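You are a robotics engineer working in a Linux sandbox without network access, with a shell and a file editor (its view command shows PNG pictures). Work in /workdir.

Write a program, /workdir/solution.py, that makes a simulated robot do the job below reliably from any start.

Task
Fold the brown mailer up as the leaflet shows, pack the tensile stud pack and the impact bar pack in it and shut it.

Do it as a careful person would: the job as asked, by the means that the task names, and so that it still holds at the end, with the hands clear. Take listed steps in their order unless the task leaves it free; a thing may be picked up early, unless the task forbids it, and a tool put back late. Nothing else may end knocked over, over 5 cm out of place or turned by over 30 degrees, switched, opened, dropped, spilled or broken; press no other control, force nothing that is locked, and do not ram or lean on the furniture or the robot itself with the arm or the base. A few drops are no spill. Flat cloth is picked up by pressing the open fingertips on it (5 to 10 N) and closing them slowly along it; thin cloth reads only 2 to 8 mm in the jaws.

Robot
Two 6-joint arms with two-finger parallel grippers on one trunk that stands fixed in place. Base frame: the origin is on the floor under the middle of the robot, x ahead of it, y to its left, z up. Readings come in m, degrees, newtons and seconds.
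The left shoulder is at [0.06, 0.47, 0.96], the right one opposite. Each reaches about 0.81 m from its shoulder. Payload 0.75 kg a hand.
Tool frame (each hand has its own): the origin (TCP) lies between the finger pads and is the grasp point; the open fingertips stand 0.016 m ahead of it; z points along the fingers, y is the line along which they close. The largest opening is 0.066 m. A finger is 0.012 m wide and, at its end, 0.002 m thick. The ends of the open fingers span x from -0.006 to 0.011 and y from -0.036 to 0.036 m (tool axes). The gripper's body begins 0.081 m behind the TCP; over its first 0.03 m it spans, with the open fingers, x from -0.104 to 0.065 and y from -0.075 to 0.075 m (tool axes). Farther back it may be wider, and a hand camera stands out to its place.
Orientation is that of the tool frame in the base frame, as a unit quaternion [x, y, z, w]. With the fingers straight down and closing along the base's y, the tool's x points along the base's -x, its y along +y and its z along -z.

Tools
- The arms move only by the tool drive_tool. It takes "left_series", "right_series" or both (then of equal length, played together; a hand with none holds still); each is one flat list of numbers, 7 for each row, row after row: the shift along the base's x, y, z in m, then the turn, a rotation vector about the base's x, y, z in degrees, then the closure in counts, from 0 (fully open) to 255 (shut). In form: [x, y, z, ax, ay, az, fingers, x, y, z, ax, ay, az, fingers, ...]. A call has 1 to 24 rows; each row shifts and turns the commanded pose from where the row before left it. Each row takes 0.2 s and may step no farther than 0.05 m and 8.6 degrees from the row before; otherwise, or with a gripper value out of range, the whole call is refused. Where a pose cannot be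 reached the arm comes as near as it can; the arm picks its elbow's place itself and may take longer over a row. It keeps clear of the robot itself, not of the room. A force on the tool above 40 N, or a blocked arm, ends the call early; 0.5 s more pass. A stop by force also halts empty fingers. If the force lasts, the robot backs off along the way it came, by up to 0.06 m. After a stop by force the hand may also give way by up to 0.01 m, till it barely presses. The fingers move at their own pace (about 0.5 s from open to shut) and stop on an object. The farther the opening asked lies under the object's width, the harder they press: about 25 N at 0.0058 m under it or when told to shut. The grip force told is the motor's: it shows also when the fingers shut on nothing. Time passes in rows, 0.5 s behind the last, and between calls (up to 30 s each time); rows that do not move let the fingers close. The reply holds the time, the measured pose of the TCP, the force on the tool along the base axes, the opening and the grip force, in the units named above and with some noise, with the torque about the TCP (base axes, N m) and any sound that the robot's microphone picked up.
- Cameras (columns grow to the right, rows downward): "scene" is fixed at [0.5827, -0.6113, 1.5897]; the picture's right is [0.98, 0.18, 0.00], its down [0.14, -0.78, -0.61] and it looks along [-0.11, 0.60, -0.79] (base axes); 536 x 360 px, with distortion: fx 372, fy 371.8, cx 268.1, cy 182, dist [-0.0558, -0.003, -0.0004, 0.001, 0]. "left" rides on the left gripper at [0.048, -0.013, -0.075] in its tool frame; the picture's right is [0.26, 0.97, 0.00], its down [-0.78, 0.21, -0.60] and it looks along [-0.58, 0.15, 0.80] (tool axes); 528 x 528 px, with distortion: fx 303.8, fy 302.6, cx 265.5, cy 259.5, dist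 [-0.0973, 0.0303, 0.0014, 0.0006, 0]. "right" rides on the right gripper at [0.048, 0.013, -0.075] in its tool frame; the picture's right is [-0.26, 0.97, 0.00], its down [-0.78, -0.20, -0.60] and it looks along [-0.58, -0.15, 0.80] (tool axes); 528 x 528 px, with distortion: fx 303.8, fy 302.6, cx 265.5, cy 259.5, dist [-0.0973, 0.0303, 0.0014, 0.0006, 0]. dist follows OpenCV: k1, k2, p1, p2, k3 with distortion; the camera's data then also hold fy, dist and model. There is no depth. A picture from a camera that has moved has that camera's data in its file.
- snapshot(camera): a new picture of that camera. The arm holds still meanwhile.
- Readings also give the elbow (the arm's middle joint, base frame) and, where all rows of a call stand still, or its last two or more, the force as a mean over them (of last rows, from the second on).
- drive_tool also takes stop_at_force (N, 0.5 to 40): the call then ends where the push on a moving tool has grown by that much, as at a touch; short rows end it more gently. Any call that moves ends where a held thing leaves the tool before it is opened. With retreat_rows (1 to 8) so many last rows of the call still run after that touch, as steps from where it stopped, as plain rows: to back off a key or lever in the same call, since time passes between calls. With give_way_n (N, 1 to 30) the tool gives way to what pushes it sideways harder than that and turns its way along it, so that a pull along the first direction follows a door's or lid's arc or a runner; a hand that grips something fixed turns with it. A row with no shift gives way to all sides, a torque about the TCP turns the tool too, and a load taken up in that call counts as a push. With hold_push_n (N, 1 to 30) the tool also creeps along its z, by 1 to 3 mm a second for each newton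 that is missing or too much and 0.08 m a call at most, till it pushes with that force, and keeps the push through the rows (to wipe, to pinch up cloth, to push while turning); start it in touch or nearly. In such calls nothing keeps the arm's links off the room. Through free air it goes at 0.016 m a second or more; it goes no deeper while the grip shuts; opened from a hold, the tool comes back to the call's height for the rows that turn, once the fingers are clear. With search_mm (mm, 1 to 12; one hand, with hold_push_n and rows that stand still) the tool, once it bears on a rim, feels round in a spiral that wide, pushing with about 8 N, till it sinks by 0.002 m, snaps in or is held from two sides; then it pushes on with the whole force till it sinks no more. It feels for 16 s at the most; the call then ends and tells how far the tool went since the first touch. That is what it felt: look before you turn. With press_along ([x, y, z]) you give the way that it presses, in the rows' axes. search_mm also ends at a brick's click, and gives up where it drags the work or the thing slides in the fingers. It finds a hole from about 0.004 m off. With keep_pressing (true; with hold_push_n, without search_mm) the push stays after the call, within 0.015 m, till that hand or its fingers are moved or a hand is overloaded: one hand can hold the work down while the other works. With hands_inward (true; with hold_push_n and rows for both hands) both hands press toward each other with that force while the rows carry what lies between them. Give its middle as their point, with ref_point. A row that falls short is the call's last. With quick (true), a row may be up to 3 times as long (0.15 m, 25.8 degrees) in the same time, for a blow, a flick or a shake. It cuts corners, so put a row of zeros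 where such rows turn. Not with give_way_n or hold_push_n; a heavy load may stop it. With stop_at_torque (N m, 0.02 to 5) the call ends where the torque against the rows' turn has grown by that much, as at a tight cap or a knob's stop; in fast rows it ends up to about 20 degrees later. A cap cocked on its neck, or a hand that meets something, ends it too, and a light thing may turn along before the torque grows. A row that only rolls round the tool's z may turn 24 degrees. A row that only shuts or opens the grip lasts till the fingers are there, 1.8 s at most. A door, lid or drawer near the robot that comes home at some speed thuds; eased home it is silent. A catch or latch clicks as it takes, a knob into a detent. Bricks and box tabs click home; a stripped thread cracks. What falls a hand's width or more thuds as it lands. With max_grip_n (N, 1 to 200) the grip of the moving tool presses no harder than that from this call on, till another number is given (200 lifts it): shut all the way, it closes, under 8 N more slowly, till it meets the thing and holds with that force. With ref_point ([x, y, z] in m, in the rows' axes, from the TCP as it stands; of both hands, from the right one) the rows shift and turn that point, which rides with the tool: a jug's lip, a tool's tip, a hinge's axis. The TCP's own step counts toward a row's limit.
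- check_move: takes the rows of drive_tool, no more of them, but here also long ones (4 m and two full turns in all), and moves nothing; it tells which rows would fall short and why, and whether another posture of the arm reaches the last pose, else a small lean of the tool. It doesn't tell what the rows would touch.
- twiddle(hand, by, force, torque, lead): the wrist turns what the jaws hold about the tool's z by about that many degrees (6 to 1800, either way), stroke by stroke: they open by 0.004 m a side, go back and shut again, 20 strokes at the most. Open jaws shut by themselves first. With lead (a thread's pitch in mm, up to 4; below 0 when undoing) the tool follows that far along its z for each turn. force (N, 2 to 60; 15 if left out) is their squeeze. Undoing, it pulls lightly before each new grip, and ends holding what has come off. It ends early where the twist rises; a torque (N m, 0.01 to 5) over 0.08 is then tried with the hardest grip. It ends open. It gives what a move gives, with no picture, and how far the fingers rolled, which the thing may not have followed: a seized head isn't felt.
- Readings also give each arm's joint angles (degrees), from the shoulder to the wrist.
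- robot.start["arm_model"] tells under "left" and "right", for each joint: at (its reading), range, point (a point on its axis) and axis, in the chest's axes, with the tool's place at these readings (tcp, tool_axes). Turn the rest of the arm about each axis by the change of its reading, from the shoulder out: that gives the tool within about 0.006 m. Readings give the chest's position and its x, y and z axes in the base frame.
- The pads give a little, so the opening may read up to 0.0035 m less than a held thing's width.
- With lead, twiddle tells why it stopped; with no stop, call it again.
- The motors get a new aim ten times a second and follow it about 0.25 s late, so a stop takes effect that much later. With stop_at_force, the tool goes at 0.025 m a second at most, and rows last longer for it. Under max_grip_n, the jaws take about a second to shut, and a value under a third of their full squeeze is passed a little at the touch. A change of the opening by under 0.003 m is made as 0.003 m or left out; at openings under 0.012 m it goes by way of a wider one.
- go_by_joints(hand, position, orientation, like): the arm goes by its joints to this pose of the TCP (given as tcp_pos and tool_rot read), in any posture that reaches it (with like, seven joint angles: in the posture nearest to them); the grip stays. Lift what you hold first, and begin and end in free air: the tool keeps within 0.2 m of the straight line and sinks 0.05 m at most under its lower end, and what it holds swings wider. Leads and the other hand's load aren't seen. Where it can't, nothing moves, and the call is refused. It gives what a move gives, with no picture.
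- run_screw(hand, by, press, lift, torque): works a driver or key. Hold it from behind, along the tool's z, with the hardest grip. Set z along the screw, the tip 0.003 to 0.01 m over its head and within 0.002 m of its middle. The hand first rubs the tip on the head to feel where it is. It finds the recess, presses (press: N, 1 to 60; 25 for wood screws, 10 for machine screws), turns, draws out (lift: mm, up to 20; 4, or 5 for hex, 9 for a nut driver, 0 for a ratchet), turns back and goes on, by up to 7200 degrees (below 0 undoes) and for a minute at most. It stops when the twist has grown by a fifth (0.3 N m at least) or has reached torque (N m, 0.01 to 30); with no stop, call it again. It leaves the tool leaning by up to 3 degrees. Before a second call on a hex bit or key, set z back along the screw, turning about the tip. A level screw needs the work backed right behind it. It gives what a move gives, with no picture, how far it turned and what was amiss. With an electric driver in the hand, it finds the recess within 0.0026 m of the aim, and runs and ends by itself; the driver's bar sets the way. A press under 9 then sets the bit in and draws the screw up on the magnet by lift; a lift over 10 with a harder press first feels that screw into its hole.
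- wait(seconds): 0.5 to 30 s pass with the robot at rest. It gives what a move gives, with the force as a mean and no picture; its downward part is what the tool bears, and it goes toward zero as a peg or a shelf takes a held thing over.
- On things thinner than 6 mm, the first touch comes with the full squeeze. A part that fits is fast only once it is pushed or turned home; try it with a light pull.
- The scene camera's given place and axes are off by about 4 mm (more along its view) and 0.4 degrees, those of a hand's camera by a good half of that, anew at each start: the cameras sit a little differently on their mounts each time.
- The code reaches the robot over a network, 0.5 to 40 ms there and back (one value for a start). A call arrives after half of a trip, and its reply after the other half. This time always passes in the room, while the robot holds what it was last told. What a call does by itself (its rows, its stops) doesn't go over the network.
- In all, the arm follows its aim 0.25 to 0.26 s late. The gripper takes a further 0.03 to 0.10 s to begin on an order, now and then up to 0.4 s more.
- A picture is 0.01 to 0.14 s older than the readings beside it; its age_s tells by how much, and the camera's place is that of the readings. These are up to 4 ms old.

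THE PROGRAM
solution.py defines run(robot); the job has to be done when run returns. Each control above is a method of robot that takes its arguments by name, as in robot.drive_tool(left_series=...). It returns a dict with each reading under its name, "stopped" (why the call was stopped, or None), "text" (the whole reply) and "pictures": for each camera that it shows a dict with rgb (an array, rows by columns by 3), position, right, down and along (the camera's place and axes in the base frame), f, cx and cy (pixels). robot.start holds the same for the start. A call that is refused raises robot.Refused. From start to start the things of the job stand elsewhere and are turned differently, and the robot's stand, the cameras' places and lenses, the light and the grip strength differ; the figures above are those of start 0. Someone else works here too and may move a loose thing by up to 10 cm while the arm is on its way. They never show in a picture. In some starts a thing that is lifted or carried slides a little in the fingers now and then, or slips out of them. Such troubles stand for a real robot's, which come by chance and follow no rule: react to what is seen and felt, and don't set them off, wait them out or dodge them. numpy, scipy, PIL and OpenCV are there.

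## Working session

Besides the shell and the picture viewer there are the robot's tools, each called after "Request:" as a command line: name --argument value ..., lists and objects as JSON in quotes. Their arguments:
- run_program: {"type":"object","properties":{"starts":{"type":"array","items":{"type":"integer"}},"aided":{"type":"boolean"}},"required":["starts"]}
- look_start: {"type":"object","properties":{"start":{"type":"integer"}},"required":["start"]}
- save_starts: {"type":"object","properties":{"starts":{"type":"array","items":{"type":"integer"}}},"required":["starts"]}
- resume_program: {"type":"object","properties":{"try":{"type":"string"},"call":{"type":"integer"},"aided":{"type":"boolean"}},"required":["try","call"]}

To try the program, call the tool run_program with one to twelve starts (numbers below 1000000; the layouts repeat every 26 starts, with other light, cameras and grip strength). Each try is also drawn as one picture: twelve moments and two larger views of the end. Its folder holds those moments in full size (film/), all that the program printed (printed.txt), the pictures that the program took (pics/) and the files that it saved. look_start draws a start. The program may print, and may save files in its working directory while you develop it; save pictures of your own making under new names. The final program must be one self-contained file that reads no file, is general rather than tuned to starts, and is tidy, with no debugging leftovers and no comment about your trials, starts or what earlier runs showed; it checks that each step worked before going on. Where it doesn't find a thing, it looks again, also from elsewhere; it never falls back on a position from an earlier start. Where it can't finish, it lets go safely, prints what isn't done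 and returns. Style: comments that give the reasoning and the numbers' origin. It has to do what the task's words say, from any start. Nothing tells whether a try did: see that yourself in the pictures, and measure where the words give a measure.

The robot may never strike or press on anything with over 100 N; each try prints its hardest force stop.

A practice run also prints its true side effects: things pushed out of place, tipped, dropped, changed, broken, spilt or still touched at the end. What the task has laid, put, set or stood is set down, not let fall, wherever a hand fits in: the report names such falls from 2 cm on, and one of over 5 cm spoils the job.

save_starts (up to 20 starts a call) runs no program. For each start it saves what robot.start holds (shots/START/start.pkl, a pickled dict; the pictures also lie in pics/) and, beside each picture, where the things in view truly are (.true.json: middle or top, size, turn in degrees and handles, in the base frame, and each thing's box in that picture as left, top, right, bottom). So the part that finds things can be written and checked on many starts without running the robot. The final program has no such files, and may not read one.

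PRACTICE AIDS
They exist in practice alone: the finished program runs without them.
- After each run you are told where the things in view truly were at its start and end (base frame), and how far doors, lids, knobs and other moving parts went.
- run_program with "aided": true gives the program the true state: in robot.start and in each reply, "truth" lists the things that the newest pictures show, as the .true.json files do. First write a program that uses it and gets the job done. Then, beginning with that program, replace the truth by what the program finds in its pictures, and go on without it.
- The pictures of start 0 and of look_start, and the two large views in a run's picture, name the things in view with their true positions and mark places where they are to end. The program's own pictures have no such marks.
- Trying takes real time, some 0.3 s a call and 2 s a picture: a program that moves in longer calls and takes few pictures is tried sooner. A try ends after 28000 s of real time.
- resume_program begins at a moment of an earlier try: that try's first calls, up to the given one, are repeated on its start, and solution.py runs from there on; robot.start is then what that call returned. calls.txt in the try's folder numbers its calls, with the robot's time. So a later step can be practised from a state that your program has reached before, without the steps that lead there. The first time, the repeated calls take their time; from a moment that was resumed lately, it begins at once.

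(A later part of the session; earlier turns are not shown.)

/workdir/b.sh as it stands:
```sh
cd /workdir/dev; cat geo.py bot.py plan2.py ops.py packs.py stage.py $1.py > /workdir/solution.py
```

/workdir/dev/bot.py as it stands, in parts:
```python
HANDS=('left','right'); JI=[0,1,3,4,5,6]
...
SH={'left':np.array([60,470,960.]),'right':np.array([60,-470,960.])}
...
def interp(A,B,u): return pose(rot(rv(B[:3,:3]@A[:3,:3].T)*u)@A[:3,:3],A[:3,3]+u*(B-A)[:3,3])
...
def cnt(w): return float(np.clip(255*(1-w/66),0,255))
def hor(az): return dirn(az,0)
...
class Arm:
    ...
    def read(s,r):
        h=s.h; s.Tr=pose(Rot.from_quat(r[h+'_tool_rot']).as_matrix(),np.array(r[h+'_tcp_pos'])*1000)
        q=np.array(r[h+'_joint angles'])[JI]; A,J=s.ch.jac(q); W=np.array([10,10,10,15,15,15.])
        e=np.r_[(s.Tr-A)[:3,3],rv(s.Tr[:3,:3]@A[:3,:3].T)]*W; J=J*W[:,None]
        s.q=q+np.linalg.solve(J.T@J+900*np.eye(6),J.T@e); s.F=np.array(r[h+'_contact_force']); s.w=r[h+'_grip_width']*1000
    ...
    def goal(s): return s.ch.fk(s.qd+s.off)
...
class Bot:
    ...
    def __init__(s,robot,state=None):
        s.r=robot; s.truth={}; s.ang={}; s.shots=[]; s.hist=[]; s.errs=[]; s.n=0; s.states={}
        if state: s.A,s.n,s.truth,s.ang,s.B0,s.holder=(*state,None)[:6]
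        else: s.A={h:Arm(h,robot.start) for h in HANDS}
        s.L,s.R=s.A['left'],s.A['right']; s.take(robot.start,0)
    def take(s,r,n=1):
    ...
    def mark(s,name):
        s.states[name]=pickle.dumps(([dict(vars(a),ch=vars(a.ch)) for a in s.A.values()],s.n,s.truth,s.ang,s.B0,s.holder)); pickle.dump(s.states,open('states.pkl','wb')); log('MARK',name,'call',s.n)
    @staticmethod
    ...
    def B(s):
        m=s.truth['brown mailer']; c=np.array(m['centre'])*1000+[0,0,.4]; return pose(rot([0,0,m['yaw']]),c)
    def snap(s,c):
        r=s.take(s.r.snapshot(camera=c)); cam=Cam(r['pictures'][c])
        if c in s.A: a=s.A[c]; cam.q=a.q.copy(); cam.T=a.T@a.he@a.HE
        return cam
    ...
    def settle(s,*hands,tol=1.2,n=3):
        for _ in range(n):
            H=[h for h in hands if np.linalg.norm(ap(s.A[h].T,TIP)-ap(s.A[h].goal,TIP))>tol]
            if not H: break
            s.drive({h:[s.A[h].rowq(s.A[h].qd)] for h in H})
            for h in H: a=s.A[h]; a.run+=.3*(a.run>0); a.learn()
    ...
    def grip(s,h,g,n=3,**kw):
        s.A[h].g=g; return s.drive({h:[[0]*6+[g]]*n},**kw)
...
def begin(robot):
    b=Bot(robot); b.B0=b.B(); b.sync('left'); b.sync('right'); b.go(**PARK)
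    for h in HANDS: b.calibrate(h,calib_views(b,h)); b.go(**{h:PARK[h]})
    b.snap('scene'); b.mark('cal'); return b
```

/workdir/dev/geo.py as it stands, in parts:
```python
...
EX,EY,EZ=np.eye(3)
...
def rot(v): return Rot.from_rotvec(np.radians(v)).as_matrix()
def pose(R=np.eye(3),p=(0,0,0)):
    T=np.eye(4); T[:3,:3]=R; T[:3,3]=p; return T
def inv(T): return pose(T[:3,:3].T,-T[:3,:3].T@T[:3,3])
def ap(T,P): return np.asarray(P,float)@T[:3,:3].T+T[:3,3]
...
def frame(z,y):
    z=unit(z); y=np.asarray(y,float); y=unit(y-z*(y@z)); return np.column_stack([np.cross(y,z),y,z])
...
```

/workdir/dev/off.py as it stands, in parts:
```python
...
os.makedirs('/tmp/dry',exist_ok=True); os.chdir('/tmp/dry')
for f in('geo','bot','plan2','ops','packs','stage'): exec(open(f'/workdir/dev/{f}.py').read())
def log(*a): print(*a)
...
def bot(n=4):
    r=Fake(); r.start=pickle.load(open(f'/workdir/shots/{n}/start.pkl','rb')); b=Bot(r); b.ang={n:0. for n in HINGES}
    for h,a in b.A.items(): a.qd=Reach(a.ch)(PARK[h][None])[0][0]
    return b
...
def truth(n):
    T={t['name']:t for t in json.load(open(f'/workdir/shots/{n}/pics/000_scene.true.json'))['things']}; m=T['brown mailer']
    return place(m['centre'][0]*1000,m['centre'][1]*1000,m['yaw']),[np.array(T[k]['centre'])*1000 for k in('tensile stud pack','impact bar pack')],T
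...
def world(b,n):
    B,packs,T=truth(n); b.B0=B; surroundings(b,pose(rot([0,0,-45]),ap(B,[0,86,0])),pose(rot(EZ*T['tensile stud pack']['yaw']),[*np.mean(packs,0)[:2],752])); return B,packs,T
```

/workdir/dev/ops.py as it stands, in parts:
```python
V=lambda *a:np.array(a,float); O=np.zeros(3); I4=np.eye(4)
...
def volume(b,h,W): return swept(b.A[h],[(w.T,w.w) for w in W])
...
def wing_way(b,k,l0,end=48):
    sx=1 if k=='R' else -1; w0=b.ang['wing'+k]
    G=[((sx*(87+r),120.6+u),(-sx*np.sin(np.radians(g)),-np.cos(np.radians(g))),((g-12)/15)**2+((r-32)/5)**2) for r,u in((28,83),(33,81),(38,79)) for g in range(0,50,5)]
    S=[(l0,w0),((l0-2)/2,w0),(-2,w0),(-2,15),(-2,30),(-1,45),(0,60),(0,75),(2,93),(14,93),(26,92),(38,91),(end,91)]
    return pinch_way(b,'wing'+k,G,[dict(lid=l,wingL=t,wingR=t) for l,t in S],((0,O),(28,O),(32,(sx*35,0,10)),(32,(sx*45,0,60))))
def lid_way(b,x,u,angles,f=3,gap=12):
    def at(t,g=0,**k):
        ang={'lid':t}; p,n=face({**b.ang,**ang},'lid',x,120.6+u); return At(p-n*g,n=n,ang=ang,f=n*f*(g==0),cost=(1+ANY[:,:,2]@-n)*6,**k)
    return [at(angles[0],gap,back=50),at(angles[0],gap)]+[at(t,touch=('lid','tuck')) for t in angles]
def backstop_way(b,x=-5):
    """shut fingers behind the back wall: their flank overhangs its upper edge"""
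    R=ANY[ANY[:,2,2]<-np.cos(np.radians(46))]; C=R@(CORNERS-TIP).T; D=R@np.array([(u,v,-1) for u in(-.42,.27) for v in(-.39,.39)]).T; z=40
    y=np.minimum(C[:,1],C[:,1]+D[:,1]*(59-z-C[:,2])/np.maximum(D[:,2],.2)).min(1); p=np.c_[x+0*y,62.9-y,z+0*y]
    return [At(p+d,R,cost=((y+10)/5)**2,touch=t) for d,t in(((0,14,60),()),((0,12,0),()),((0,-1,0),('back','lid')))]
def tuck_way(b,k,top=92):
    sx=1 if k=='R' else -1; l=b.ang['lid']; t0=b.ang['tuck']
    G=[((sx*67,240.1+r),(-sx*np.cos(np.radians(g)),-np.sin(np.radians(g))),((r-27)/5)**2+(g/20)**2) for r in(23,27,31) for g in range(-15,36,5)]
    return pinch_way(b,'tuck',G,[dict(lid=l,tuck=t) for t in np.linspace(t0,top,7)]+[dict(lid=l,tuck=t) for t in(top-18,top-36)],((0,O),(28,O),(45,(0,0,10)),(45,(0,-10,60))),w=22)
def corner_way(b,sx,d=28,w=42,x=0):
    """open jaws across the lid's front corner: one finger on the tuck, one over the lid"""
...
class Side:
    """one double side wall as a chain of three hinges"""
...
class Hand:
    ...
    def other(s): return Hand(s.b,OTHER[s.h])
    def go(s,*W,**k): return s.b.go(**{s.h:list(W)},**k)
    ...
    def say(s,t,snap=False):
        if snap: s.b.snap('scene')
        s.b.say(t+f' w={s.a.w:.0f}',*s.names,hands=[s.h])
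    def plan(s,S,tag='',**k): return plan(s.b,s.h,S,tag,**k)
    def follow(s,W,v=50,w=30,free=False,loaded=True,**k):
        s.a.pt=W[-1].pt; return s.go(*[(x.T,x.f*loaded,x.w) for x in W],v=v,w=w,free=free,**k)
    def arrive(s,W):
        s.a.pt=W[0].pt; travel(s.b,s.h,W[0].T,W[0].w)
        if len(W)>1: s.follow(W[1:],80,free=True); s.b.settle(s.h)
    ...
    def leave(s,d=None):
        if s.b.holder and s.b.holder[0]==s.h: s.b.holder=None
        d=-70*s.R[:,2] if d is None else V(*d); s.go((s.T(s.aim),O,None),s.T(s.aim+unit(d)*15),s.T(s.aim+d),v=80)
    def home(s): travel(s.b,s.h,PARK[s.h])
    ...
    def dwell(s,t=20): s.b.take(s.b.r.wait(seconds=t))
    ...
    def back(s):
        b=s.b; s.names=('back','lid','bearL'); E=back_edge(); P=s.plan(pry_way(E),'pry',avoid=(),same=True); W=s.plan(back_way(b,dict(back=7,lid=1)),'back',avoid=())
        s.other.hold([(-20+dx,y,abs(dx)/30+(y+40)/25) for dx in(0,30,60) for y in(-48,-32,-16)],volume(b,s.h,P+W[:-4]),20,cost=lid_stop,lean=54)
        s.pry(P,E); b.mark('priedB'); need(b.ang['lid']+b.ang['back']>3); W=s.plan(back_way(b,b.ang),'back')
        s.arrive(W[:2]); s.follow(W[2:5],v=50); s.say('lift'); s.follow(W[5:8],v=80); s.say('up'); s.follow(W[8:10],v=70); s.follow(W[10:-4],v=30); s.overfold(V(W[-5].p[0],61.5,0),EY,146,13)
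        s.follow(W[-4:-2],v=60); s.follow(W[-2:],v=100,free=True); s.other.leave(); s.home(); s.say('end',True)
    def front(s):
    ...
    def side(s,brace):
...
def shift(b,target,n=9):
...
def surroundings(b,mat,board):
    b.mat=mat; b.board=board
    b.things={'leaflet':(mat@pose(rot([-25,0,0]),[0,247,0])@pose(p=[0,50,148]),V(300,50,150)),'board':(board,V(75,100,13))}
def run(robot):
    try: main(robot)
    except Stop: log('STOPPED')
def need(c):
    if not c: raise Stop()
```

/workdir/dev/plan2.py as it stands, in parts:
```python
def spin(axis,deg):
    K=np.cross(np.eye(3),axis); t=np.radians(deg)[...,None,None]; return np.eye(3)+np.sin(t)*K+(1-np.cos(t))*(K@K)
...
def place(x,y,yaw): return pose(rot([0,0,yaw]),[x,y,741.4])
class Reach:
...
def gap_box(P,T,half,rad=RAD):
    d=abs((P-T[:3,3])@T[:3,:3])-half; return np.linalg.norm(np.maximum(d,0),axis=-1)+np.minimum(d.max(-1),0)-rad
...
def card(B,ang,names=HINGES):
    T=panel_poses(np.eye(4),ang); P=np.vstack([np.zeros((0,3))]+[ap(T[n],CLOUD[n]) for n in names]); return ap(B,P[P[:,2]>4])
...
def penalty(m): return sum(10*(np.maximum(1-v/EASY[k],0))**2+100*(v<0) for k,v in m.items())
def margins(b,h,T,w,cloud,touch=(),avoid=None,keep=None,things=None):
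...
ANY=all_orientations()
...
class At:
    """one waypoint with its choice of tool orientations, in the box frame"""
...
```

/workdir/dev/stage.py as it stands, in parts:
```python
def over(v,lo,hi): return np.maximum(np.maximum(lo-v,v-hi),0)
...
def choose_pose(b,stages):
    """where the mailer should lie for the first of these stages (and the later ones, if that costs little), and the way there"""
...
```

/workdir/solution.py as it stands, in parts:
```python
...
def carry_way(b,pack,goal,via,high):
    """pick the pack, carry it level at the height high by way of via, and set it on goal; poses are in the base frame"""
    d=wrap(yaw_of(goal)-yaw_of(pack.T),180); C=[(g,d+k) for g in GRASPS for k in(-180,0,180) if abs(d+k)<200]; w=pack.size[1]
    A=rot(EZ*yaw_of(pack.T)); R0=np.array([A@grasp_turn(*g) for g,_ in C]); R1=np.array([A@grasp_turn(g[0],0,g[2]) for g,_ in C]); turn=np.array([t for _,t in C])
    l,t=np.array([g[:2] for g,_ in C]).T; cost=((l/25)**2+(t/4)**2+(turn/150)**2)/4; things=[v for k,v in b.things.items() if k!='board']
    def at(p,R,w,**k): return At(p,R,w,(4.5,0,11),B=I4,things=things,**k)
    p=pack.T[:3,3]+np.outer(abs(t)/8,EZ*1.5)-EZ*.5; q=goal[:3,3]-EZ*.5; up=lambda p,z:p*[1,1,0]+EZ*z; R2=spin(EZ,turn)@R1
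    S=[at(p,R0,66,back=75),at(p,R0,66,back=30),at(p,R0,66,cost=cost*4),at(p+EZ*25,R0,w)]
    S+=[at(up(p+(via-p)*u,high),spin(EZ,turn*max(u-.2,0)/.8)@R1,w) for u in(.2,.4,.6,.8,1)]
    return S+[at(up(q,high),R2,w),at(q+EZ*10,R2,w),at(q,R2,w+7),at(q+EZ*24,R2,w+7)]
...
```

```bash
cd /workdir/dev; cat > packs.py <<'E'
TENSILE,IMPACT=V(110,42,17),V(62,48,17); PADS=V(4.5,0,11)
class Pack:
    def __init__(s,name,size,T): s.name=name; s.size=size; s.T=T
    @property
    def points(s): return np.stack(np.meshgrid(*[np.linspace(-d/2,d/2,int(d/9)+2) for d in s.size]),-1).reshape(-1,3)
    @property
    def cloud(s): return ap(s.T,s.points)
    @property
    def solid(s): return s.T,s.size/2
def yaw_of(T): return np.degrees(np.arctan2(T[1,0],T[0,0]))
def wrap(a,span=360): return (a+span/2)%span-span/2
LEANS=range(-50,51,5)
def grasp_turn(l,t,f): return rot(EX*t)@rot(EY*l)@frame(-EZ,EY*f)
def standing(b): return [v for k,v in b.things.items() if k!='board']
def carry_way(b,pack,goal,via,high):
    """pick the pack, carry it level at the height high by way of via, and set it on goal; poses are in the base frame"""
    d=wrap(yaw_of(goal)-yaw_of(pack.T),180); C=[((l,t,f),d+k) for l in LEANS for t in(-8,-4,0,4,8) for f in(1,-1) for k in(-180,0,180) if abs(d+k)<200]; w=pack.size[1]
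    A=rot(EZ*yaw_of(pack.T)); R0=np.array([A@grasp_turn(*g) for g,_ in C]); R1=np.array([A@grasp_turn(g[0],0,g[2]) for g,_ in C]); turn=np.array([t for _,t in C])
    l,t=np.array([g[:2] for g,_ in C]).T; cost=(l/25)**2+(t/4)**2+(turn/150)**2
    def at(p,R,w,**k): return At(p,R,w,PADS,B=I4,things=standing(b),**k)
    p=pack.T[:3,3]+np.outer(abs(t)/8,EZ*1.5)-EZ*.5; q=goal[:3,3]-EZ*.5; up=lambda p,z:p*[1,1,0]+EZ*z; R2=spin(EZ,turn)@R1
    S=[at(p,R0,66,back=75),at(p,R0,66,back=30),at(p,R0,66,cost=cost),at(p+EZ*min(25,high-pack.T[2,3]),R0,w)]
    S+=[at(up(p+(via-p)*u,high),spin(EZ,turn*max(u-.2,0)/.8)@R1,w) for u in(.2,.4,.6,.8,1)]
    return S+[at(up(q,high),R2,w),at(q+EZ*8,R2,w),at(q,R2,w+7),at(q+EZ*24,R2,w+7)]
def drag_way(b,pack,to):
    p=pack.T[:3,3]+EZ*pack.size[2]/2; q=V(*to,p[2]); i=ANY[:,2,2]<-np.cos(np.radians(55))
    at=lambda p,**k:At(p,ANY[i],n=-EZ,B=I4,things=standing(b),cost=(1+ANY[i,2,2])*4,**k); return [at(p,back=60),at(p+EZ*10),at(p),at(q),at(q+EZ*50)]
def grasp_costs(b,p,yaw,things,tilts=(0,)):
    """cost of each lean and flip of the grasp, for packs lying at these places"""
    G=np.array([grasp_turn(l,t,f) for l in LEANS for f in(1,-1) for t in tilts]); R=spin(EZ,np.asarray(yaw,float))[:,None]@G; T=np.tile(I4,(*R.shape[:2],1,1)); T[...,:3,:3]=R; T[...,:3,3]=p[:,None]-R@PADS+EZ*10
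    T=T.reshape(-1,4,4); c=np.full(len(T),999.); i=np.where(Reach(b.R.ch)(T)[3]>15)[0]
    if len(i): c[i]=penalty(margins(b,'right',T[i],66,(),(),(),None,things)[0])
    return (c.reshape(len(p),-1,len(tilts))+(np.array(tilts)/4)**2).min(2)+np.repeat((np.array(LEANS)/35)**2,2)
def free_places(b,pack,p,yaw,solids):
    """which of these places have room for the pack, wholly on the board or wholly off it, and its height there"""
    C=pack.points; C=C[C[:,2]>5]; C=C@np.swapaxes(spin(EZ,np.asarray(yaw,float)),1,2)+p[:,None]; tall=lambda T,h:gap_box(C,T,h+EZ*99,0).min(1)
    on=(abs(ap(inv(b.board),p)[:,:2])<V(75,100)-20).all(1); ok=on|(tall(b.board,V(75,100,0))>8); m=ap(inv(b.mat),p)
    return ok&(m[:,1]>-205)&(m[:,1]<100)&np.all([tall(*s)>0 for s in solids],0),np.where(on,756.5,np.where((abs(m[:,:2])<200).all(1),748.5,746.5))
def box_solids(b): return [(b.B0,V(100,63,60)),(b.B0@pose(rot(EX*(b.ang['back']+b.ang['lid'])),[0,62,59])@pose(p=[0,86,0]),V(137,86,2))]
def regrasp_place(b,pack,goal,other,keep=()):
    """a place that the pack can be carried to, and from which it can be carried on to goal"""
    p=np.array([(x,y,752.) for x in range(280,561,20) for y in range(-380,-59,20)]); p=p[np.linalg.norm((p-SH['right'])[:,:2],axis=1)<620]; yaw=np.tile(np.arange(0,180,20.),len(p)); p=np.repeat(p,9,0)
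    ok,z=free_places(b,pack,p,yaw,[(b.B0,V(125,85,0)),*[(o.T,o.size/2+22) for o in other],*keep]); p[:,2]=z; p,yaw=p[ok],yaw[ok]
    if not len(p): return []
    c=np.concatenate([grasp_costs(b,p[i],yaw[i],box_solids(b)) for i in np.array_split(np.arange(len(p)),len(p)//150+1)]); c0=grasp_costs(b,pack.T[None,:3,3],[yaw_of(pack.T)],box_solids(b),(-8,-4,0,4,8))[0]
    both=lambda u:np.minimum((c+u).min(1),(c+u[::-1]).min(1)); total=both(c0)+np.minimum(both(goal),40)+np.linalg.norm(p-pack.T[:3,3],axis=1)/60
    return [pose(rot(EZ*yaw[i]),p[i]) for i in np.argsort(total)[:6] if total[i]<130]
def goal_costs(b,pack,goal,other):
    R=np.array([rot(EZ*yaw_of(goal))@grasp_turn(l,0,f) for l in LEANS for f in(1,-1)]); T=At(goal[:3,3],R,pt=PADS).T
    return penalty(margins(b,'right',T,pack.size[1]+7,np.vstack([card(b.B0,b.ang),*[o.cloud for o in other]]),(),(),None,())[0])
def drag_goal(b,pack,other):
    """where to drag a pack that lies too far out, and what a grasp costs there"""
    D=np.array([r*hor(a) for r in range(20,151,10) for a in range(0,360,15)]); p=pack.T[:3,3]+D; yaw=np.full(len(D),yaw_of(pack.T)); ok,_=free_places(b,pack,p,yaw,[(b.B0,V(140,90,0))])
    for o in other:
        for u in np.linspace(.15,1,7): ok&=gap_box(pack.cloud+u*D[:,None],o.T,o.size/2+EZ*20,0).min(1)>6
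    reach=np.linalg.norm((p-SH['right'])[:,:2],axis=1); c=np.minimum(grasp_costs(b,p,yaw,box_solids(b)).min(1),200)+np.linalg.norm(D,axis=1)/30+over(reach,0,570)/8+999*~ok; i=c.argmin(); return p[i],c[i]
def choose_move(b,pack,goal,other):
    """the next thing to do so that the pack gets to its goal in the box"""
    s=Hand(b,'right')
    def try_carry(P,G,via,high,rest):
        W=s.plan(carry_way(b,P,G,via,high),same=True,strict=False,avoid=(),extra=[o.cloud for o in rest]); return W if b.last<70 else None
    def aside(P,wish,rest,keep=()):
        for G in regrasp_place(b,P,wish,rest,keep):
            W=try_carry(P,G,G[:3,3],max(G[2,3],P.T[2,3])+24,rest)
            if W: return 'aside',P,W,G
    W=try_carry(pack,goal,ap(b.B0,[190,-20,0]),b.B0[2,3]+85,other)
    if W: return 'in',pack,W,goal
    wish=goal_costs(b,pack,goal,other); move=aside(pack,wish-wish.min(),other)
    if move: return move
    to,c=drag_goal(b,pack,other); best,c0=drag_goal(b,pack,())
    if c>c0+25:
        lane=[(pose(pack.T[:3,:3],p),pack.size/2+15) for p in np.linspace(pack.T[:3,3],best,5)]; move=aside(other[0],np.zeros(2*len(LEANS)),[pack],lane)
        if move: return move
    return 'drag',pack,s.plan(drag_way(b,pack,to[:2]),same=True,strict=False,avoid=(),extra=[o.cloud for o in other]),pose(pack.T[:3,:3],to)
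E
cat > /tmp/t2.py <<'E'
exec(open('/workdir/dev/off.py').read())
for n in map(int,sys.argv[1:]):
    b=bot(n); B,packs,T=world(b,n); b.B0=place(*{16:(355,75,-86),18:(335,75,-90),24:(355,65,-86)}.get(n,(370,55,-86))); b.ang={**{k:90 for k in HINGES},'lid':-22,'wingL':0,'wingR':0,'tuck':0}
    P=[Pack(k,s,pose(rot(EZ*T[k]['yaw']),np.array(T[k]['centre'])*1000)) for k,s in(('tensile stud pack',TENSILE),('impact bar pack',IMPACT))]; o=[]; t=time.time()
    for A,G,I in((P[0],pose(p=[0,-5,10]),P[1]),(P[1],pose(rot(EZ*90),[30,-19,10]),P[0])):
        for k in range(5):
            kind,Q,W,T=choose_move(b,A,b.B0@G,[I]); o+=[Q.name[0]+':'+kind,round(b.last)]+([round(np.linalg.norm(T[:2,3]-Q.T[:2,3])),int(T[2,3])] if kind!='in' else []); Q.T=T
            if kind=='in': Q.T=b.B0@pose(p=[0,39,10]); break
        o+=['|']
    print(n,*o,round(time.time()-t),'s',flush=True)
E
export OMP_NUM_THREADS=1; (python /tmp/t2.py $(seq 0 12) > /tmp/a.txt &  python /tmp/t2.py $(seq 13 25) > /tmp/b.txt; wait); cat /tmp/a.txt /tmp/b.txt | tr -d "'"
```

```text
0 t:in 27 | i:aside 14 119 746 i:in 7 | 1 s
1 t:in 41 | i:drag 6 110 756 i:in 13 | 1 s
2 t:in 28 | i:drag 3 90 756 i:in 19 | 1 s
3 t:in 65 | i:drag 12 130 756 i:aside 20 15 756 i:in 10 | 1 s
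4 t:aside 26 111 746 t:in 27 | i:in 7 | 1 s
5 t:drag 6 150 756 t:in 25 | i:aside 7 53 756 i:in 11 | 2 s
6 t:aside 46 141 746 t:in 26 | i:aside 22 124 746 i:in 18 | 1 s
7 t:in 39 | i:drag 8 110 756 i:in 8 | 1 s
8 t:in 26 | i:drag 6 110 756 i:in 7 | 1 s
9 t:drag 11 150 756 t:in 45 | i:in 11 | 1 s
10 t:in 28 | i:aside 14 122 756 i:in 7 | 1 s
11 i:aside 13 90 746 t:drag 14 130 756 t:in 28 | i:in 16 | 1 s
12 t:aside 11 121 746 t:in 26 | i:in 7 | 1 s
13 t:aside 39 114 746 t:in 25 | i:in 7 | 1 s
14 t:aside 16 134 746 t:in 26 | i:aside 6 126 746 i:in 1 | 1 s
15 t:in 25 | i:in 14 | 0 s
16 t:in 52 | i:drag 7 120 756 i:in 22 | 1 s
17 t:aside 13 120 746 t:in 26 | i:drag 5 120 756 i:in 7 | 1 s
18 t:aside 10 36 756 t:aside 8 0 756 t:in 29 | i:drag 11 130 756 i:in 7 | 1 s
19 t:in 26 | i:in 16 | 0 s
20 t:in 27 | i:drag 2 80 756 i:in 13 | 1 s
21 t:aside 11 127 746 t:in 26 | i:aside 6 120 746 i:in 18 | 1 s
22 i:aside 7 90 746 t:drag 13 130 756 t:in 26 | i:in 8 | 1 s
23 t:in 26 | i:aside 12 106 756 i:in 3 | 1 s
24 t:drag 182 50 756 t:drag 46 20 756 t:drag 147 20 756 t:drag 46 20 756 t:drag 147 20 756 | i:drag 5 120 756 i:in 4 | 3 s
25 t:in 70 | i:drag 15 130 756 i:aside 22 14 756 i:in 10 | 1 s
```

```bash
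cd /workdir/dev; python - <<'E'
s=open('packs.py').read()
s=s.replace("ok,_=free_places(b,pack,p,yaw,[(b.B0,V(140,90,0))])","ok,z=free_places(b,pack,p,yaw,[(b.B0,V(140,90,0))]); ok&=abs(z-p[:,2])<5")
open('packs.py','w').write(s)
E
cat > job.py <<'E'
def see_pack(b,P):
    b.snap('scene'); t=b.truth[P.name]; P.T=pose(rot(EZ*t['yaw']),np.array(t['centre'])*1000); log('  see',P.name[:3],P.T[:3,3].round(),t['yaw'],t['tilt'],'in box',ap(inv(b.B()),P.T[:3,3]).round(),round(wrap(t['yaw']-yaw_of(b.B()),180))); return P
def drag(b,W):
    R=Hand(b,'right'); R.arrive(W[:2]); R.follow(W[2:3],v=20); R.go((W[2].T,-EZ*5,None),hold=1,free=False); R.go((W[3].T,-EZ*5,None),v=40,free=False); R.say('dragged'); R.go((W[3].T,O,None),W[4].T); R.home()
def carry(b,P,W):
    R=Hand(b,'right'); R.arrive(W[:3]); b.grip('right',255,6,max_grip_n=10); R.say('grip'); need(abs(R.a.w-P.size[1])<5); b.snap('right')
    R.go(W[3].T,v=60); R.go(*[w.T for w in W[4:11]],v=120); b.settle('right'); R.say('over'); b.snap('right'); need(abs(R.a.w-P.size[1])<5)
    R.go(W[11].T,v=20,hold=1,free=False); R.say('down'); b.grip('right',cnt(P.size[1]+7),4,max_grip_n=200); R.go(W[12].T,v=40)
def push_back(b):
    R=Hand(b,'right'); b.grip('right',255,3); U=ANY[ANY[:,2,2]<-.8]
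    S=[At(R.aim,[R.R],pt=R.a.pt)]+[At(p,U,n=EY,cost=(U[:,0,1]*3)**2) for p in((0,-26,36),(0,-31,9),(0,15,9),(0,5,40),(0,0,90))]
    W=R.plan(S,'push',turn=25); R.follow(W[1:3],free=True); R.follow(W[3:4],v=25); R.follow(W[4:],free=True)
def pack_all(b):
    R=Hand(b,'right'); A,I=b.packs
    for P,G,o in((A,pose(p=[0,-5,10]),I),(I,pose(rot(EZ*90),[30,-19,10]),A)):
        for k in range(6):
            see_pack(b,P); see_pack(b,o); b.B0=b.B(); kind,Q,W,T=choose_move(b,P,b.B0@G,[o]); log('move',kind,Q.name,round(b.last),b.low); need(b.last<150)
            if kind=='drag': drag(b,W); continue
            carry(b,Q,W)
            if kind=='in' and P is A: push_back(b)
            else: R.go(R.T(R.aim+EZ*70))
            R.home()
            if kind=='in': break
    see_pack(b,A); see_pack(b,I)
def slide_box(b,target):
    """the erected box is moved by its right wall"""
    s=Hand(b,'right'); G=[rot(EX*l)@rot(EY*t)@frame(-EZ,EX*f) for l in range(-40,41,10) for t in(0,4,8) for f in(1,-1)]; c=[(l/30)**2+(t/4)**2 for l in range(-40,41,10) for t in(0,4,8) for f in(1,-1)]; B=b.B0
    at=lambda X,w,**k:At((94,-10,40),G,w,B=X,cost=np.array(c)/5,skip=Side('R').names+('fearR','bearR'),**k)
    W=s.plan([at(B,34,back=70),at(B,34,back=30),at(B,34),at(interp(B,target,.5),10),at(target,10),at(target,28),at(target,28,back=70)],'slide',same=True)
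    s.arrive(W[:3]); b.grip(s.h,255,6,max_grip_n=14); s.go(*[interp(B,target,u)@inv(B)@W[2].T for u in(.25,.5,.75,1)],v=60,hold=1); b.grip(s.h,cnt(28),3,max_grip_n=200); s.go(W[6].T); s.home()
def wings(b):
    L,R=Hand(b,'left'),Hand(b,'right'); L.names=R.names=('wingL','wingR','lid','back','tuck')
    def let_go(s,sx): b.grip(s.h,cnt(14),3,max_grip_n=200); p=s.aim-s.R[:,2]*30; s.go(s.T(p),s.T(p+(sx*35,0,10)),s.T(p+(sx*45,0,70)),v=60)
    WL=L.plan(wing_way(b,'L',b.ang['lid']),'wing',avoid=(),same=True); WR=R.plan(wing_way(b,'R',-2),'wing',avoid=(),same=True)
    L.arrive(WL[:3]); b.grip('left',255,6,max_grip_n=14); L.say('pinched'); L.follow(WL[3:6],v=40); L.say('up',True)
    R.arrive(WR[:3]); b.grip('right',255,6,max_grip_n=14); R.say('pinched')
    b.go(left=[w.T for w in WL[6:16]],right=[w.T for w in WR[6:16]],v=40,w=25,free=False); L.dwell(10); let_go(L,-1); L.say('L free',True)
    W=L.plan(lid_way(b,-10,75,(47,54,61,68)),'lid'); L.arrive(W[:2]); L.follow(W[2:3],v=25,hold=2); let_go(R,1); R.say('R free',True)
    L.follow(W[3:],v=40,hold=2); L.dwell(25); L.say('held',True); L.follow(W[-2:0:-1],loaded=False,v=50); L.leave(); L.say('rest',True)
def tuck(b):
    L,R=Hand(b,'left'),Hand(b,'right'); L.names=R.names=('wingL','wingR','lid','back','tuck'); t0=b.ang['tuck']
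    T=R.plan(tuck_way(b,'R'),'tuck',avoid=(),same=True); b.ang['tuck']=50; C=R.plan(corner_way(b,1),'corner',avoid=(),same=True); b.ang['tuck']=t0
    S=L.plan(backstop_way(b),'stop',avoid=volume(b,'right',T+C),same=True); L.arrive(S[:2]); L.follow(S[2:],v=20,hold=1); L.say('stop'); b.holder=('left',0)
    R.arrive(T[:3]); b.grip('right',255,6,max_grip_n=14); R.say('pinched'); R.follow(T[4:10],w=30); R.say('bent',True)
    R.dwell(10); R.follow(T[10:12]); b.grip('right',cnt(14),3,max_grip_n=200); R.follow(T[13:],v=60,free=True); R.say('creased',True); b.B0=b.B(); b.mark('tuck')
    C=R.plan(corner_way(b,1),'corner',same=True); R.arrive(C[:2])
    for w in C[2:]: R.follow([w],v=30); R.say(f'corner {w.ang}',True)
    R.leave(); L.leave(); R.home(); R.say('in',True)
def press_home(b):
    L=Hand(b,'left'); L.names=('wingL','wingR','lid','back','tuck','front')
    W=L.plan(lid_way(b,0,95,(b.ang['lid'],82,91),4),'lid'); L.arrive(W[:2]); L.follow(W[2:],v=25,hold=2)
    L.to(L.p,f=-EZ*8,hold=3); L.dwell(25); L.leave(); L.home(); L.dwell(10); L.say('shut',True)
def position(b,stages):
    for _ in range(3):
        b.snap('scene'); b.B0=b.B(); W=choose_pose(b,stages)
        if not W: break
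        log('position',stages[0],[(*T[:2,3].round(),round(yaw_of(T))) for T in W])
        for T in W:
            if stages[0]=='close': slide_box(b,T)
            else: shift(b,T)
        for h in HANDS: Hand(b,h).home()
def homes(b):
    for h in HANDS: Hand(b,h).home()
def setup(b):
    T=b.truth; b.packs=[Pack(k,s,pose(rot(EZ*T[k]['yaw']),np.array(T[k]['centre'])*1000)) for k,s in(('tensile stud pack',TENSILE),('impact bar pack',IMPACT))]
    surroundings(b,pose(rot([0,0,-45]),ap(b.B0,[0,86,0])),pose(b.packs[0].T[:3,:3],[*(b.packs[0].T[:2,3]+b.packs[1].T[:2,3])/2,752]))
def job(b,first='back',last='press'):
    L,R=Hand(b,'left'),Hand(b,'right'); S=['back','front','sides','close']
    def fresh(): b.snap('scene'); b.B0=b.B()
    steps=dict(back=lambda:(position(b,S),L.back(),R.home()),front=lambda:(position(b,S[1:]),R.front(),homes(b)),
        ears=lambda:(position(b,S[2:]),R.ears(),L.leave(),R.home(),fresh(),L.ears(),R.leave(),homes(b)),
        sideR=lambda:(fresh(),R.side(True)),sideL=lambda:(fresh(),L.side(False)),packs=lambda:(position(b,S[3:]),pack_all(b)),
        wings=lambda:(fresh(),wings(b)),tuck=lambda:(fresh(),tuck(b)),press=lambda:(fresh(),press_home(b)))
    N=list(steps)
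    for n in N[N.index(first):N.index(last)+1]:
        b.mark(n); log('=====',n); steps[n](); b.snap('scene'); log('DONE',n,{k:round(v) for k,v in b.ang.items() if abs(v)>1.5})
    b.mark('end')
E
python - <<'E'
s=open('/workdir/dev/bot.py').read()
s=s.replace("if state: s.A,s.n,s.truth,s.ang,s.B0,s.holder=(*state,None)[:6]","if state:\n            s.A,s.n,s.truth,s.ang,s.B0,s.holder,more=(*state,None,None)[:7]\n            if more: surroundings(s,*more[:2]); s.packs=[Pack(*p) for p in more[2]]")
s=s.replace("s.B0,s.holder)); pickle","s.B0,s.holder,hasattr(s,'mat') and (s.mat,s.board,[(p.name,p.size,p.T) for p in s.packs]))); pickle")
open('/workdir/dev/bot.py','w').write(s)
s=open('/workdir/dev/ops.py').read()
s=s.replace("except Stop: log('STOPPED')","except (Stop,RuntimeError): import traceback; log('STOPPED',*[l.strip()[-70:] for l in traceback.format_exc().split('\\n') if 'line' in l or 'Error' in l][2:])")
open('/workdir/dev/ops.py','w').write(s)
E
cat > e46.py <<'E'
def main(robot):
    b=begin(robot); setup(b); job(b)
E
cd ..; sed -i 's/stage.py \$1/stage.py job.py $1/' b.sh; sed -i "s/'packs','stage')/'packs','stage','job')/" dev/off.py; sh b.sh e46
cat > sum.sh <<'E'
# sum.sh N : one line per step for the last N runs
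for d in $(ls -d /workdir/runs/* | tail -${1:-1}); do echo "$(basename $d): $(grep -c . $d/log.txt) lines; last: $(grep -E '^DONE' $d/log.txt | tail -1 | tr -d "',:" | cut -c1-220)"; grep -E '^STOP' $d/log.txt | sed 's/File "[^"]*", //g; s/[^ ]*solution.py", //g' | cut -c1-230; done
E
```

```text
(no output)
```

Request:
run_program --starts '[4,8,19]' --aided true

```text
start 4: the program ran to its end; ended at 207 s after 106 calls; force stops 0; side effects: none; picture: runs/079_start4/film.png
truly, at the start (base frame, m): brown mailer middle [0.371, 0.027, 0.741], turned -53.0 degrees; tensile stud pack middle [0.647, -0.148, 0.756], turned -17.0 degrees; brown mailer inside top [0.375, 0.029, 0.743], turned -53.0 degrees; impact bar pack middle [0.62, -0.24, 0.756], turned -17.0 degrees; brown mailer left outer wall middle [0.294, 0.129, 0.741], turned to 0.0 degrees (shut 90.0, open 0.0); brown mailer left wall top middle [0.274, 0.155, 0.741], turned to 0.0 degrees (shut 90.0, open 0.0); brown mailer left front ear middle [0.226, 0.07, 0.741], turned to -0.0 degrees (shut 90.0, open 0.0); brown mailer left inner wall middle [0.255, 0.181, 0.741], turned to 0.0 degrees (shut 90.0, open 0.0); brown mailer left back ear middle [0.369, 0.179, 0.741], turned to 0.0 degrees (shut 90.0, open 0.0); brown mailer front wall middle [0.299, -0.028, 0.741], turned to 0.0 degrees (shut 90.0, open 0.0); brown mailer back wall middle [0.444, 0.082, 0.741], turned to -0.0 degrees (shut 90.0, open 0.0); brown mailer left lid wing middle [0.451, 0.223, 0.741], turned to 0.0 degrees (shut 90.0, open 0.0); brown mailer lid middle [0.515, 0.136, 0.741], turned to -0.0 degrees (shut 90.0, open 0.0); brown mailer right outer wall middle [0.449, -0.075, 0.741], turned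 to 0.0 degrees (shut 90.0, open 0.0); brown mailer right front ear middle [0.374, -0.125, 0.741], turned to -0.0 degrees (shut 90.0, open 0.0); brown mailer right back ear middle [0.517, -0.016, 0.741], turned to 0.0 degrees (shut 90.0, open 0.0)
truly, at the end (base frame, m): brown mailer middle [0.358, 0.025, 0.741], turned -51.0 degrees; tensile stud pack middle [0.647, -0.148, 0.756], turned -17.0 degrees; brown mailer inside top [0.361, 0.027, 0.743], turned -51.0 degrees; impact bar pack middle [0.62, -0.24, 0.756], turned -17.0 degrees; brown mailer back wall middle [0.408, 0.066, 0.771], turned to 82.0 degrees (shut 90.0, open 0.0); brown mailer front wall middle [0.288, -0.033, 0.742], turned to 0.6 degrees (shut 90.0, open 0.0); brown mailer lid middle [0.43, 0.084, 0.855], turned to -15.7 degrees (shut 90.0, open 0.0); brown mailer left outer wall middle [0.276, 0.124, 0.742], turned to 0.1 degrees (shut 90.0, open 0.0); brown mailer right front ear middle [0.366, -0.127, 0.742], turned to 0.0 degrees (shut 90.0, open 0.0); brown mailer left front ear middle [0.211, 0.062, 0.742], turned to 0.0 degrees (shut 90.0, open 0.0); brown mailer left back ear middle [0.335, 0.164, 0.769], turned to -11.1 degrees (shut 90.0, open 0.0); brown mailer left lid wing middle [0.361, 0.168, 0.856], turned to 1.3 degrees (shut 90.0, open 0.0); brown mailer left wall top middle [0.255, 0.149, 0.742], turned to 0.1 degrees (shut 90.0, open 0.0); brown mailer right outer wall middle [0.439, -0.074, 0.742], turned to 0.0 degrees (shut 90.0, open 0.0); brown mailer right back ear middle [0.49, -0.024, 0.769], turned to -11.1 degrees (shut 90.0, open 0.0); brown mailer right lid wing middle [0.5, 0.001, 0.856], turned to -0.0 degrees (shut 90.0, open 0.0)
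truly, parts that move: brown mailer left outer wall turns from 90 (shut) to 0 (open) degrees: 0 at the start, 0 to 0.1 on the way, 0.1 at the end; brown mailer left wall top turns from 90 (shut) to 0 (open) degrees: 0 at the start, 0 to 0.1 on the way, 0.1 at the end; brown mailer left front ear turns from 90 (shut) to 0 (open) degrees: -0 at the start, -0 to -0 on the way, 0 at the end; brown mailer left inner wall turns from 90 (shut) to 0 (open) degrees: 0 at the start, 0 to 0 on the way, -0 at the end; brown mailer left back ear turns from 90 (shut) to 0 (open) degrees: 0 at the start, -25 to 0 on the way, -11.1 at the end; brown mailer front wall turns from 90 (shut) to 0 (open) degrees: 0 at the start, 0 to 0.6 on the way, 0.6 at the end; brown mailer back wall turns from 90 (shut) to 0 (open) degrees: -0 at the start, -0 to 145.2 on the way, 82 at the end; brown mailer left lid wing turns from 90 (shut) to 0 (open) degrees: 0 at the start, 0 to 6.6 on the way, 1.3 at the end

start 8: the program ran to its end; ended at 683 s after 289 calls; force stops 1, the hardest at 43 N; side effects: none; picture: runs/079_start8/film.png
truly, at the start (base frame, m): brown mailer middle [0.317, 0.075, 0.741], turned -27.0 degrees; tensile stud pack middle [0.583, -0.206, 0.756], turned 89.0 degrees; brown mailer inside top [0.319, 0.079, 0.743], turned -27.0 degrees; impact bar pack middle [0.679, -0.208, 0.756], turned 89.0 degrees; brown mailer back wall middle [0.359, 0.156, 0.741], turned to -0.0 degrees (shut 90.0, open 0.0); brown mailer left back ear middle [0.25, 0.211, 0.741], turned to 0.0 degrees (shut 90.0, open 0.0); brown mailer lid middle [0.4, 0.236, 0.741], turned to -0.0 degrees (shut 90.0, open 0.0); brown mailer left outer wall middle [0.203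, 0.134, 0.741], turned to 0.0 degrees (shut 90.0, open 0.0); brown mailer right back ear middle [0.467, 0.099, 0.741], turned to 0.0 degrees (shut 90.0, open 0.0); brown mailer front wall middle [0.275, -0.005, 0.741], turned to 0.0 degrees (shut 90.0, open 0.0); brown mailer right outer wall middle [0.431, 0.017, 0.741], turned to 0.0 degrees (shut 90.0, open 0.0); brown mailer left wall top middle [0.174, 0.149, 0.741], turned to 0.0 degrees (shut 90.0, open 0.0); brown mailer left lid wing middle [0.304, 0.287, 0.741], turned to 0.0 degrees (shut 90.0, open 0.0); brown mailer right lid wing middle [0.497, 0.187, 0.741], turned to 0.0 degrees (shut 90.0, open 0.0); brown mailer left front ear middle [0.167, 0.052, 0.741], turned to -0.0 degrees (shut 90.0, open 0.0); brown mailer right wall top middle [0.46, 0.001, 0.741], turned to 0.0 degrees (shut 90.0, open 0.0)
truly, at the end (base frame, m): brown mailer middle [0.434, 0.068, 0.741], turned -84.0 degrees; tensile stud pack middle [0.583, -0.212, 0.756], turned 91.0 degrees; brown mailer inside top [0.438, 0.069, 0.743], turned -84.0 degrees; impact bar pack middle [0.679, -0.211, 0.756], turned 91.0 degrees; brown mailer left front ear middle [0.359, 0.183, 0.77], turned to -4.7 degrees (shut 90.0, open 0.0); brown mailer left outer wall middle [0.421, 0.195, 0.742], turned to 0.0 degrees (shut 90.0, open 0.0); brown mailer left back ear middle [0.462, 0.167, 0.773], turned to 89.8 degrees (shut 90.0, open 0.0); brown mailer right inner wall middle [0.454, -0.122, 0.752], turned to 17.9 degrees (shut 90.0, open 0.0); brown mailer right wall top middle [0.451, -0.092, 0.742], turned to 2.0 degrees (shut 90.0, open 0.0); brown mailer front wall middle [0.373, 0.062, 0.771], turned to 91.2 degrees (shut 90.0, open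 0.0); brown mailer left inner wall middle [0.414, 0.26, 0.742], turned to -0.0 degrees (shut 90.0, open 0.0); brown mailer right outer wall middle [0.447, -0.059, 0.742], turned to 0.1 degrees (shut 90.0, open 0.0); brown mailer back wall middle [0.499, 0.075, 0.771], turned to 82.4 degrees (shut 90.0, open 0.0); brown mailer left lid wing middle [0.513, 0.186, 0.857], turned to 1.2 degrees (shut 90.0, open 0.0); brown mailer right front ear middle [0.386, -0.06, 0.77], turned to 1.1 degrees (shut 90.0, open 0.0); brown mailer right back ear middle [0.482, -0.022, 0.773], turned to 90.1 degrees (shut 90.0, open 0.0)
truly, parts that move: brown mailer back wall turns from 90 (shut) to 0 (open) degrees: -0 at the start, -0 to 144.2 on the way, 82.4 at the end; brown mailer left back ear turns from 90 (shut) to 0 (open) degrees: 0 at the start, -22 to 151.8 on the way, 89.8 at the end; brown mailer lid turns from 90 (shut) to 0 (open) degrees: -0 at the start, -35.5 to 40.7 on the way, -13.2 at the end; brown mailer left outer wall turns from 90 (shut) to 0 (open) degrees: 0 at the start, 0 to 2 on the way, 0 at the end; brown mailer right back ear turns from 90 (shut) to 0 (open) degrees: 0 at the start, -22 to 151.1 on the way, 90.1 at the end; brown mailer front wall turns from 90 (shut) to 0 (open) degrees: 0 at the start, 0 to 160.1 on the way, 91.2 at the end; brown mailer right outer wall turns from 90 (shut) to 0 (open) degrees: 0 at the start, -8.2 to 0.5 on the way, 0.1 at the end; brown mailer left wall top turns from 90 (shut) to 0 (open) degrees: 0 at the start, 0 to 1.1 on the way, 1.1 at the end

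start 19: the program ran to its end; ended at 255 s after 144 calls; force stops 0; side effects: none; picture: runs/079_start19/film.png
truly, at the start (base frame, m): brown mailer middle [0.299, 0.062, 0.741], turned -43.0 degrees; tensile stud pack middle [0.626, -0.254, 0.756], turned -167.0 degrees; brown mailer inside top [0.302, 0.065, 0.743], turned -43.0 degrees; impact bar pack middle [0.604, -0.16, 0.756], turned -167.0 degrees; brown mailer back wall middle [0.361, 0.129, 0.741], turned to -0.0 degrees (shut 90.0, open 0.0); brown mailer right back ear middle [0.45, 0.045, 0.741], turned to 0.0 degrees (shut 90.0, open 0.0); brown mailer right outer wall middle [0.393, -0.025, 0.741], turned to 0.0 degrees (shut 90.0, open 0.0); brown mailer lid middle [0.422, 0.194, 0.741], turned to -0.0 degrees (shut 90.0, open 0.0); brown mailer front wall middle [0.238, -0.005, 0.741], turned to 0.0 degrees (shut 90.0, open 0.0); brown mailer left back ear middle [0.271, 0.211, 0.741], turned to 0.0 degrees (shut 90.0, open 0.0); brown mailer left outer wall middle [0.206, 0.149, 0.741], turned to 0.0 degrees (shut 90.0, open 0.0); brown mailer right wall top middle [0.417, -0.047, 0.741], turned to 0.0 degrees (shut 90.0, open 0.0); brown mailer right lid wing middle [0.503, 0.121, 0.741], turned to 0.0 degrees (shut 90.0, open 0.0); brown mailer right front ear middle [0.328, -0.087, 0.741], turned to -0.0 degrees (shut 90.0, open 0.0); brown mailer left wall top middle [0.182, 0.171, 0.741], turned to 0.0 degrees (shut 90.0, open 0.0); brown mailer right inner wall middle [0.441, -0.069, 0.741], turned to 0.0 degrees (shut 90.0, open 0.0)
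truly, at the end (base frame, m): brown mailer middle [0.385, 0.041, 0.741], turned -83.0 degrees; tensile stud pack middle [0.626, -0.254, 0.756], turned -167.0 degrees; brown mailer inside top [0.389, 0.042, 0.743], turned -83.0 degrees; impact bar pack middle [0.604, -0.16, 0.756], turned -167.0 degrees; brown mailer back wall middle [0.467, 0.051, 0.763], turned to 45.7 degrees (shut 90.0, open 0.0); brown mailer lid middle [0.529, 0.058, 0.826], turned to -0.2 degrees (shut 90.0, open 0.0); brown mailer front wall middle [0.295, 0.031, 0.742], turned to 0.2 degrees (shut 90.0, open 0.0); brown mailer left back ear middle [0.452, 0.172, 0.762], turned to -0.1 degrees (shut 90.0, open 0.0); brown mailer right back ear middle [0.48, -0.071, 0.762], turned to 0.2 degrees (shut 90.0, open 0.0); brown mailer right front ear middle [0.31, -0.091, 0.742], turned to 0.0 degrees (shut 90.0, open 0.0); brown mailer left lid wing middle [0.517, 0.166, 0.828], turned to 1.3 degrees (shut 90.0, open 0.0); brown mailer left outer wall middle [0.37, 0.168, 0.742], turned to 0.1 degrees (shut 90.0, open 0.0); brown mailer right lid wing middle [0.543, -0.05, 0.827], turned to -1.3 degrees (shut 90.0, open 0.0); brown mailer right outer wall middle [0.4, -0.086, 0.742], turned to 0.2 degrees (shut 90.0, open 0.0); brown mailer tuck flap middle [0.589, 0.065, 0.888], turned to 0.4 degrees (shut 90.0, open 0.0); brown mailer left wall top middle [0.367, 0.201, 0.742], turned to 0.1 degrees (shut 90.0, open 0.0)
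truly, parts that move: brown mailer back wall turns from 90 (shut) to 0 (open) degrees: -0 at the start, -0 to 105.9 on the way, 45.7 at the end; brown mailer right back ear turns from 90 (shut) to 0 (open) degrees: 0 at the start, 0 to 0.2 on the way, 0.2 at the end; brown mailer right outer wall turns from 90 (shut) to 0 (open) degrees: 0 at the start, 0 to 0.5 on the way, 0.2 at the end; brown mailer lid turns from 90 (shut) to 0 (open) degrees: -0 at the start, -10.3 to 18.6 on the way, -0.2 at the end; brown mailer front wall turns from 90 (shut) to 0 (open) degrees: 0 at the start, 0 to 0.9 on the way, 0.2 at the end; brown mailer left back ear turns from 90 (shut) to 0 (open) degrees: 0 at the start, -0.1 to 0 on the way, -0.1 at the end; brown mailer left outer wall turns from 90 (shut) to 0 (open) degrees: 0 at the start, 0 to 1.1 on the way, 0.1 at the end; brown mailer right wall top turns from 90 (shut) to 0 (open) degrees: 0 at the start, 0 to 0.1 on the way, 0.1 at the end
```

```bash
cd /workdir; sh sum.sh 3
```

```text
079_start19: 62 lines; last: DONE back {back 51}
STOPPED line 873, in job line 867, in <lambda> line 626, in front line 686, in need
079_start4: 54 lines; last: DONE back {bearL -11 back 83 lid -16 bearR -11}
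STOPPED line 873, in job line 867, in <lambda> line 626, in front line 686, in need
079_start8: 128 lines; last: DONE ears {back 69 bearL 90 lid -13 bearR 90 front 96 fearL -5}
STOP 289 stopped in row 5 (right hand): the force on the tool passed its limit at 43 N (the readings are from after the stop); the commanded pose is now the measured one
STOPPED line 873, in job line 869, in <lambda> line 647, in side line 570, in arrive line 567, in follow line 560, in go line 253, in go line 234, in drive
```

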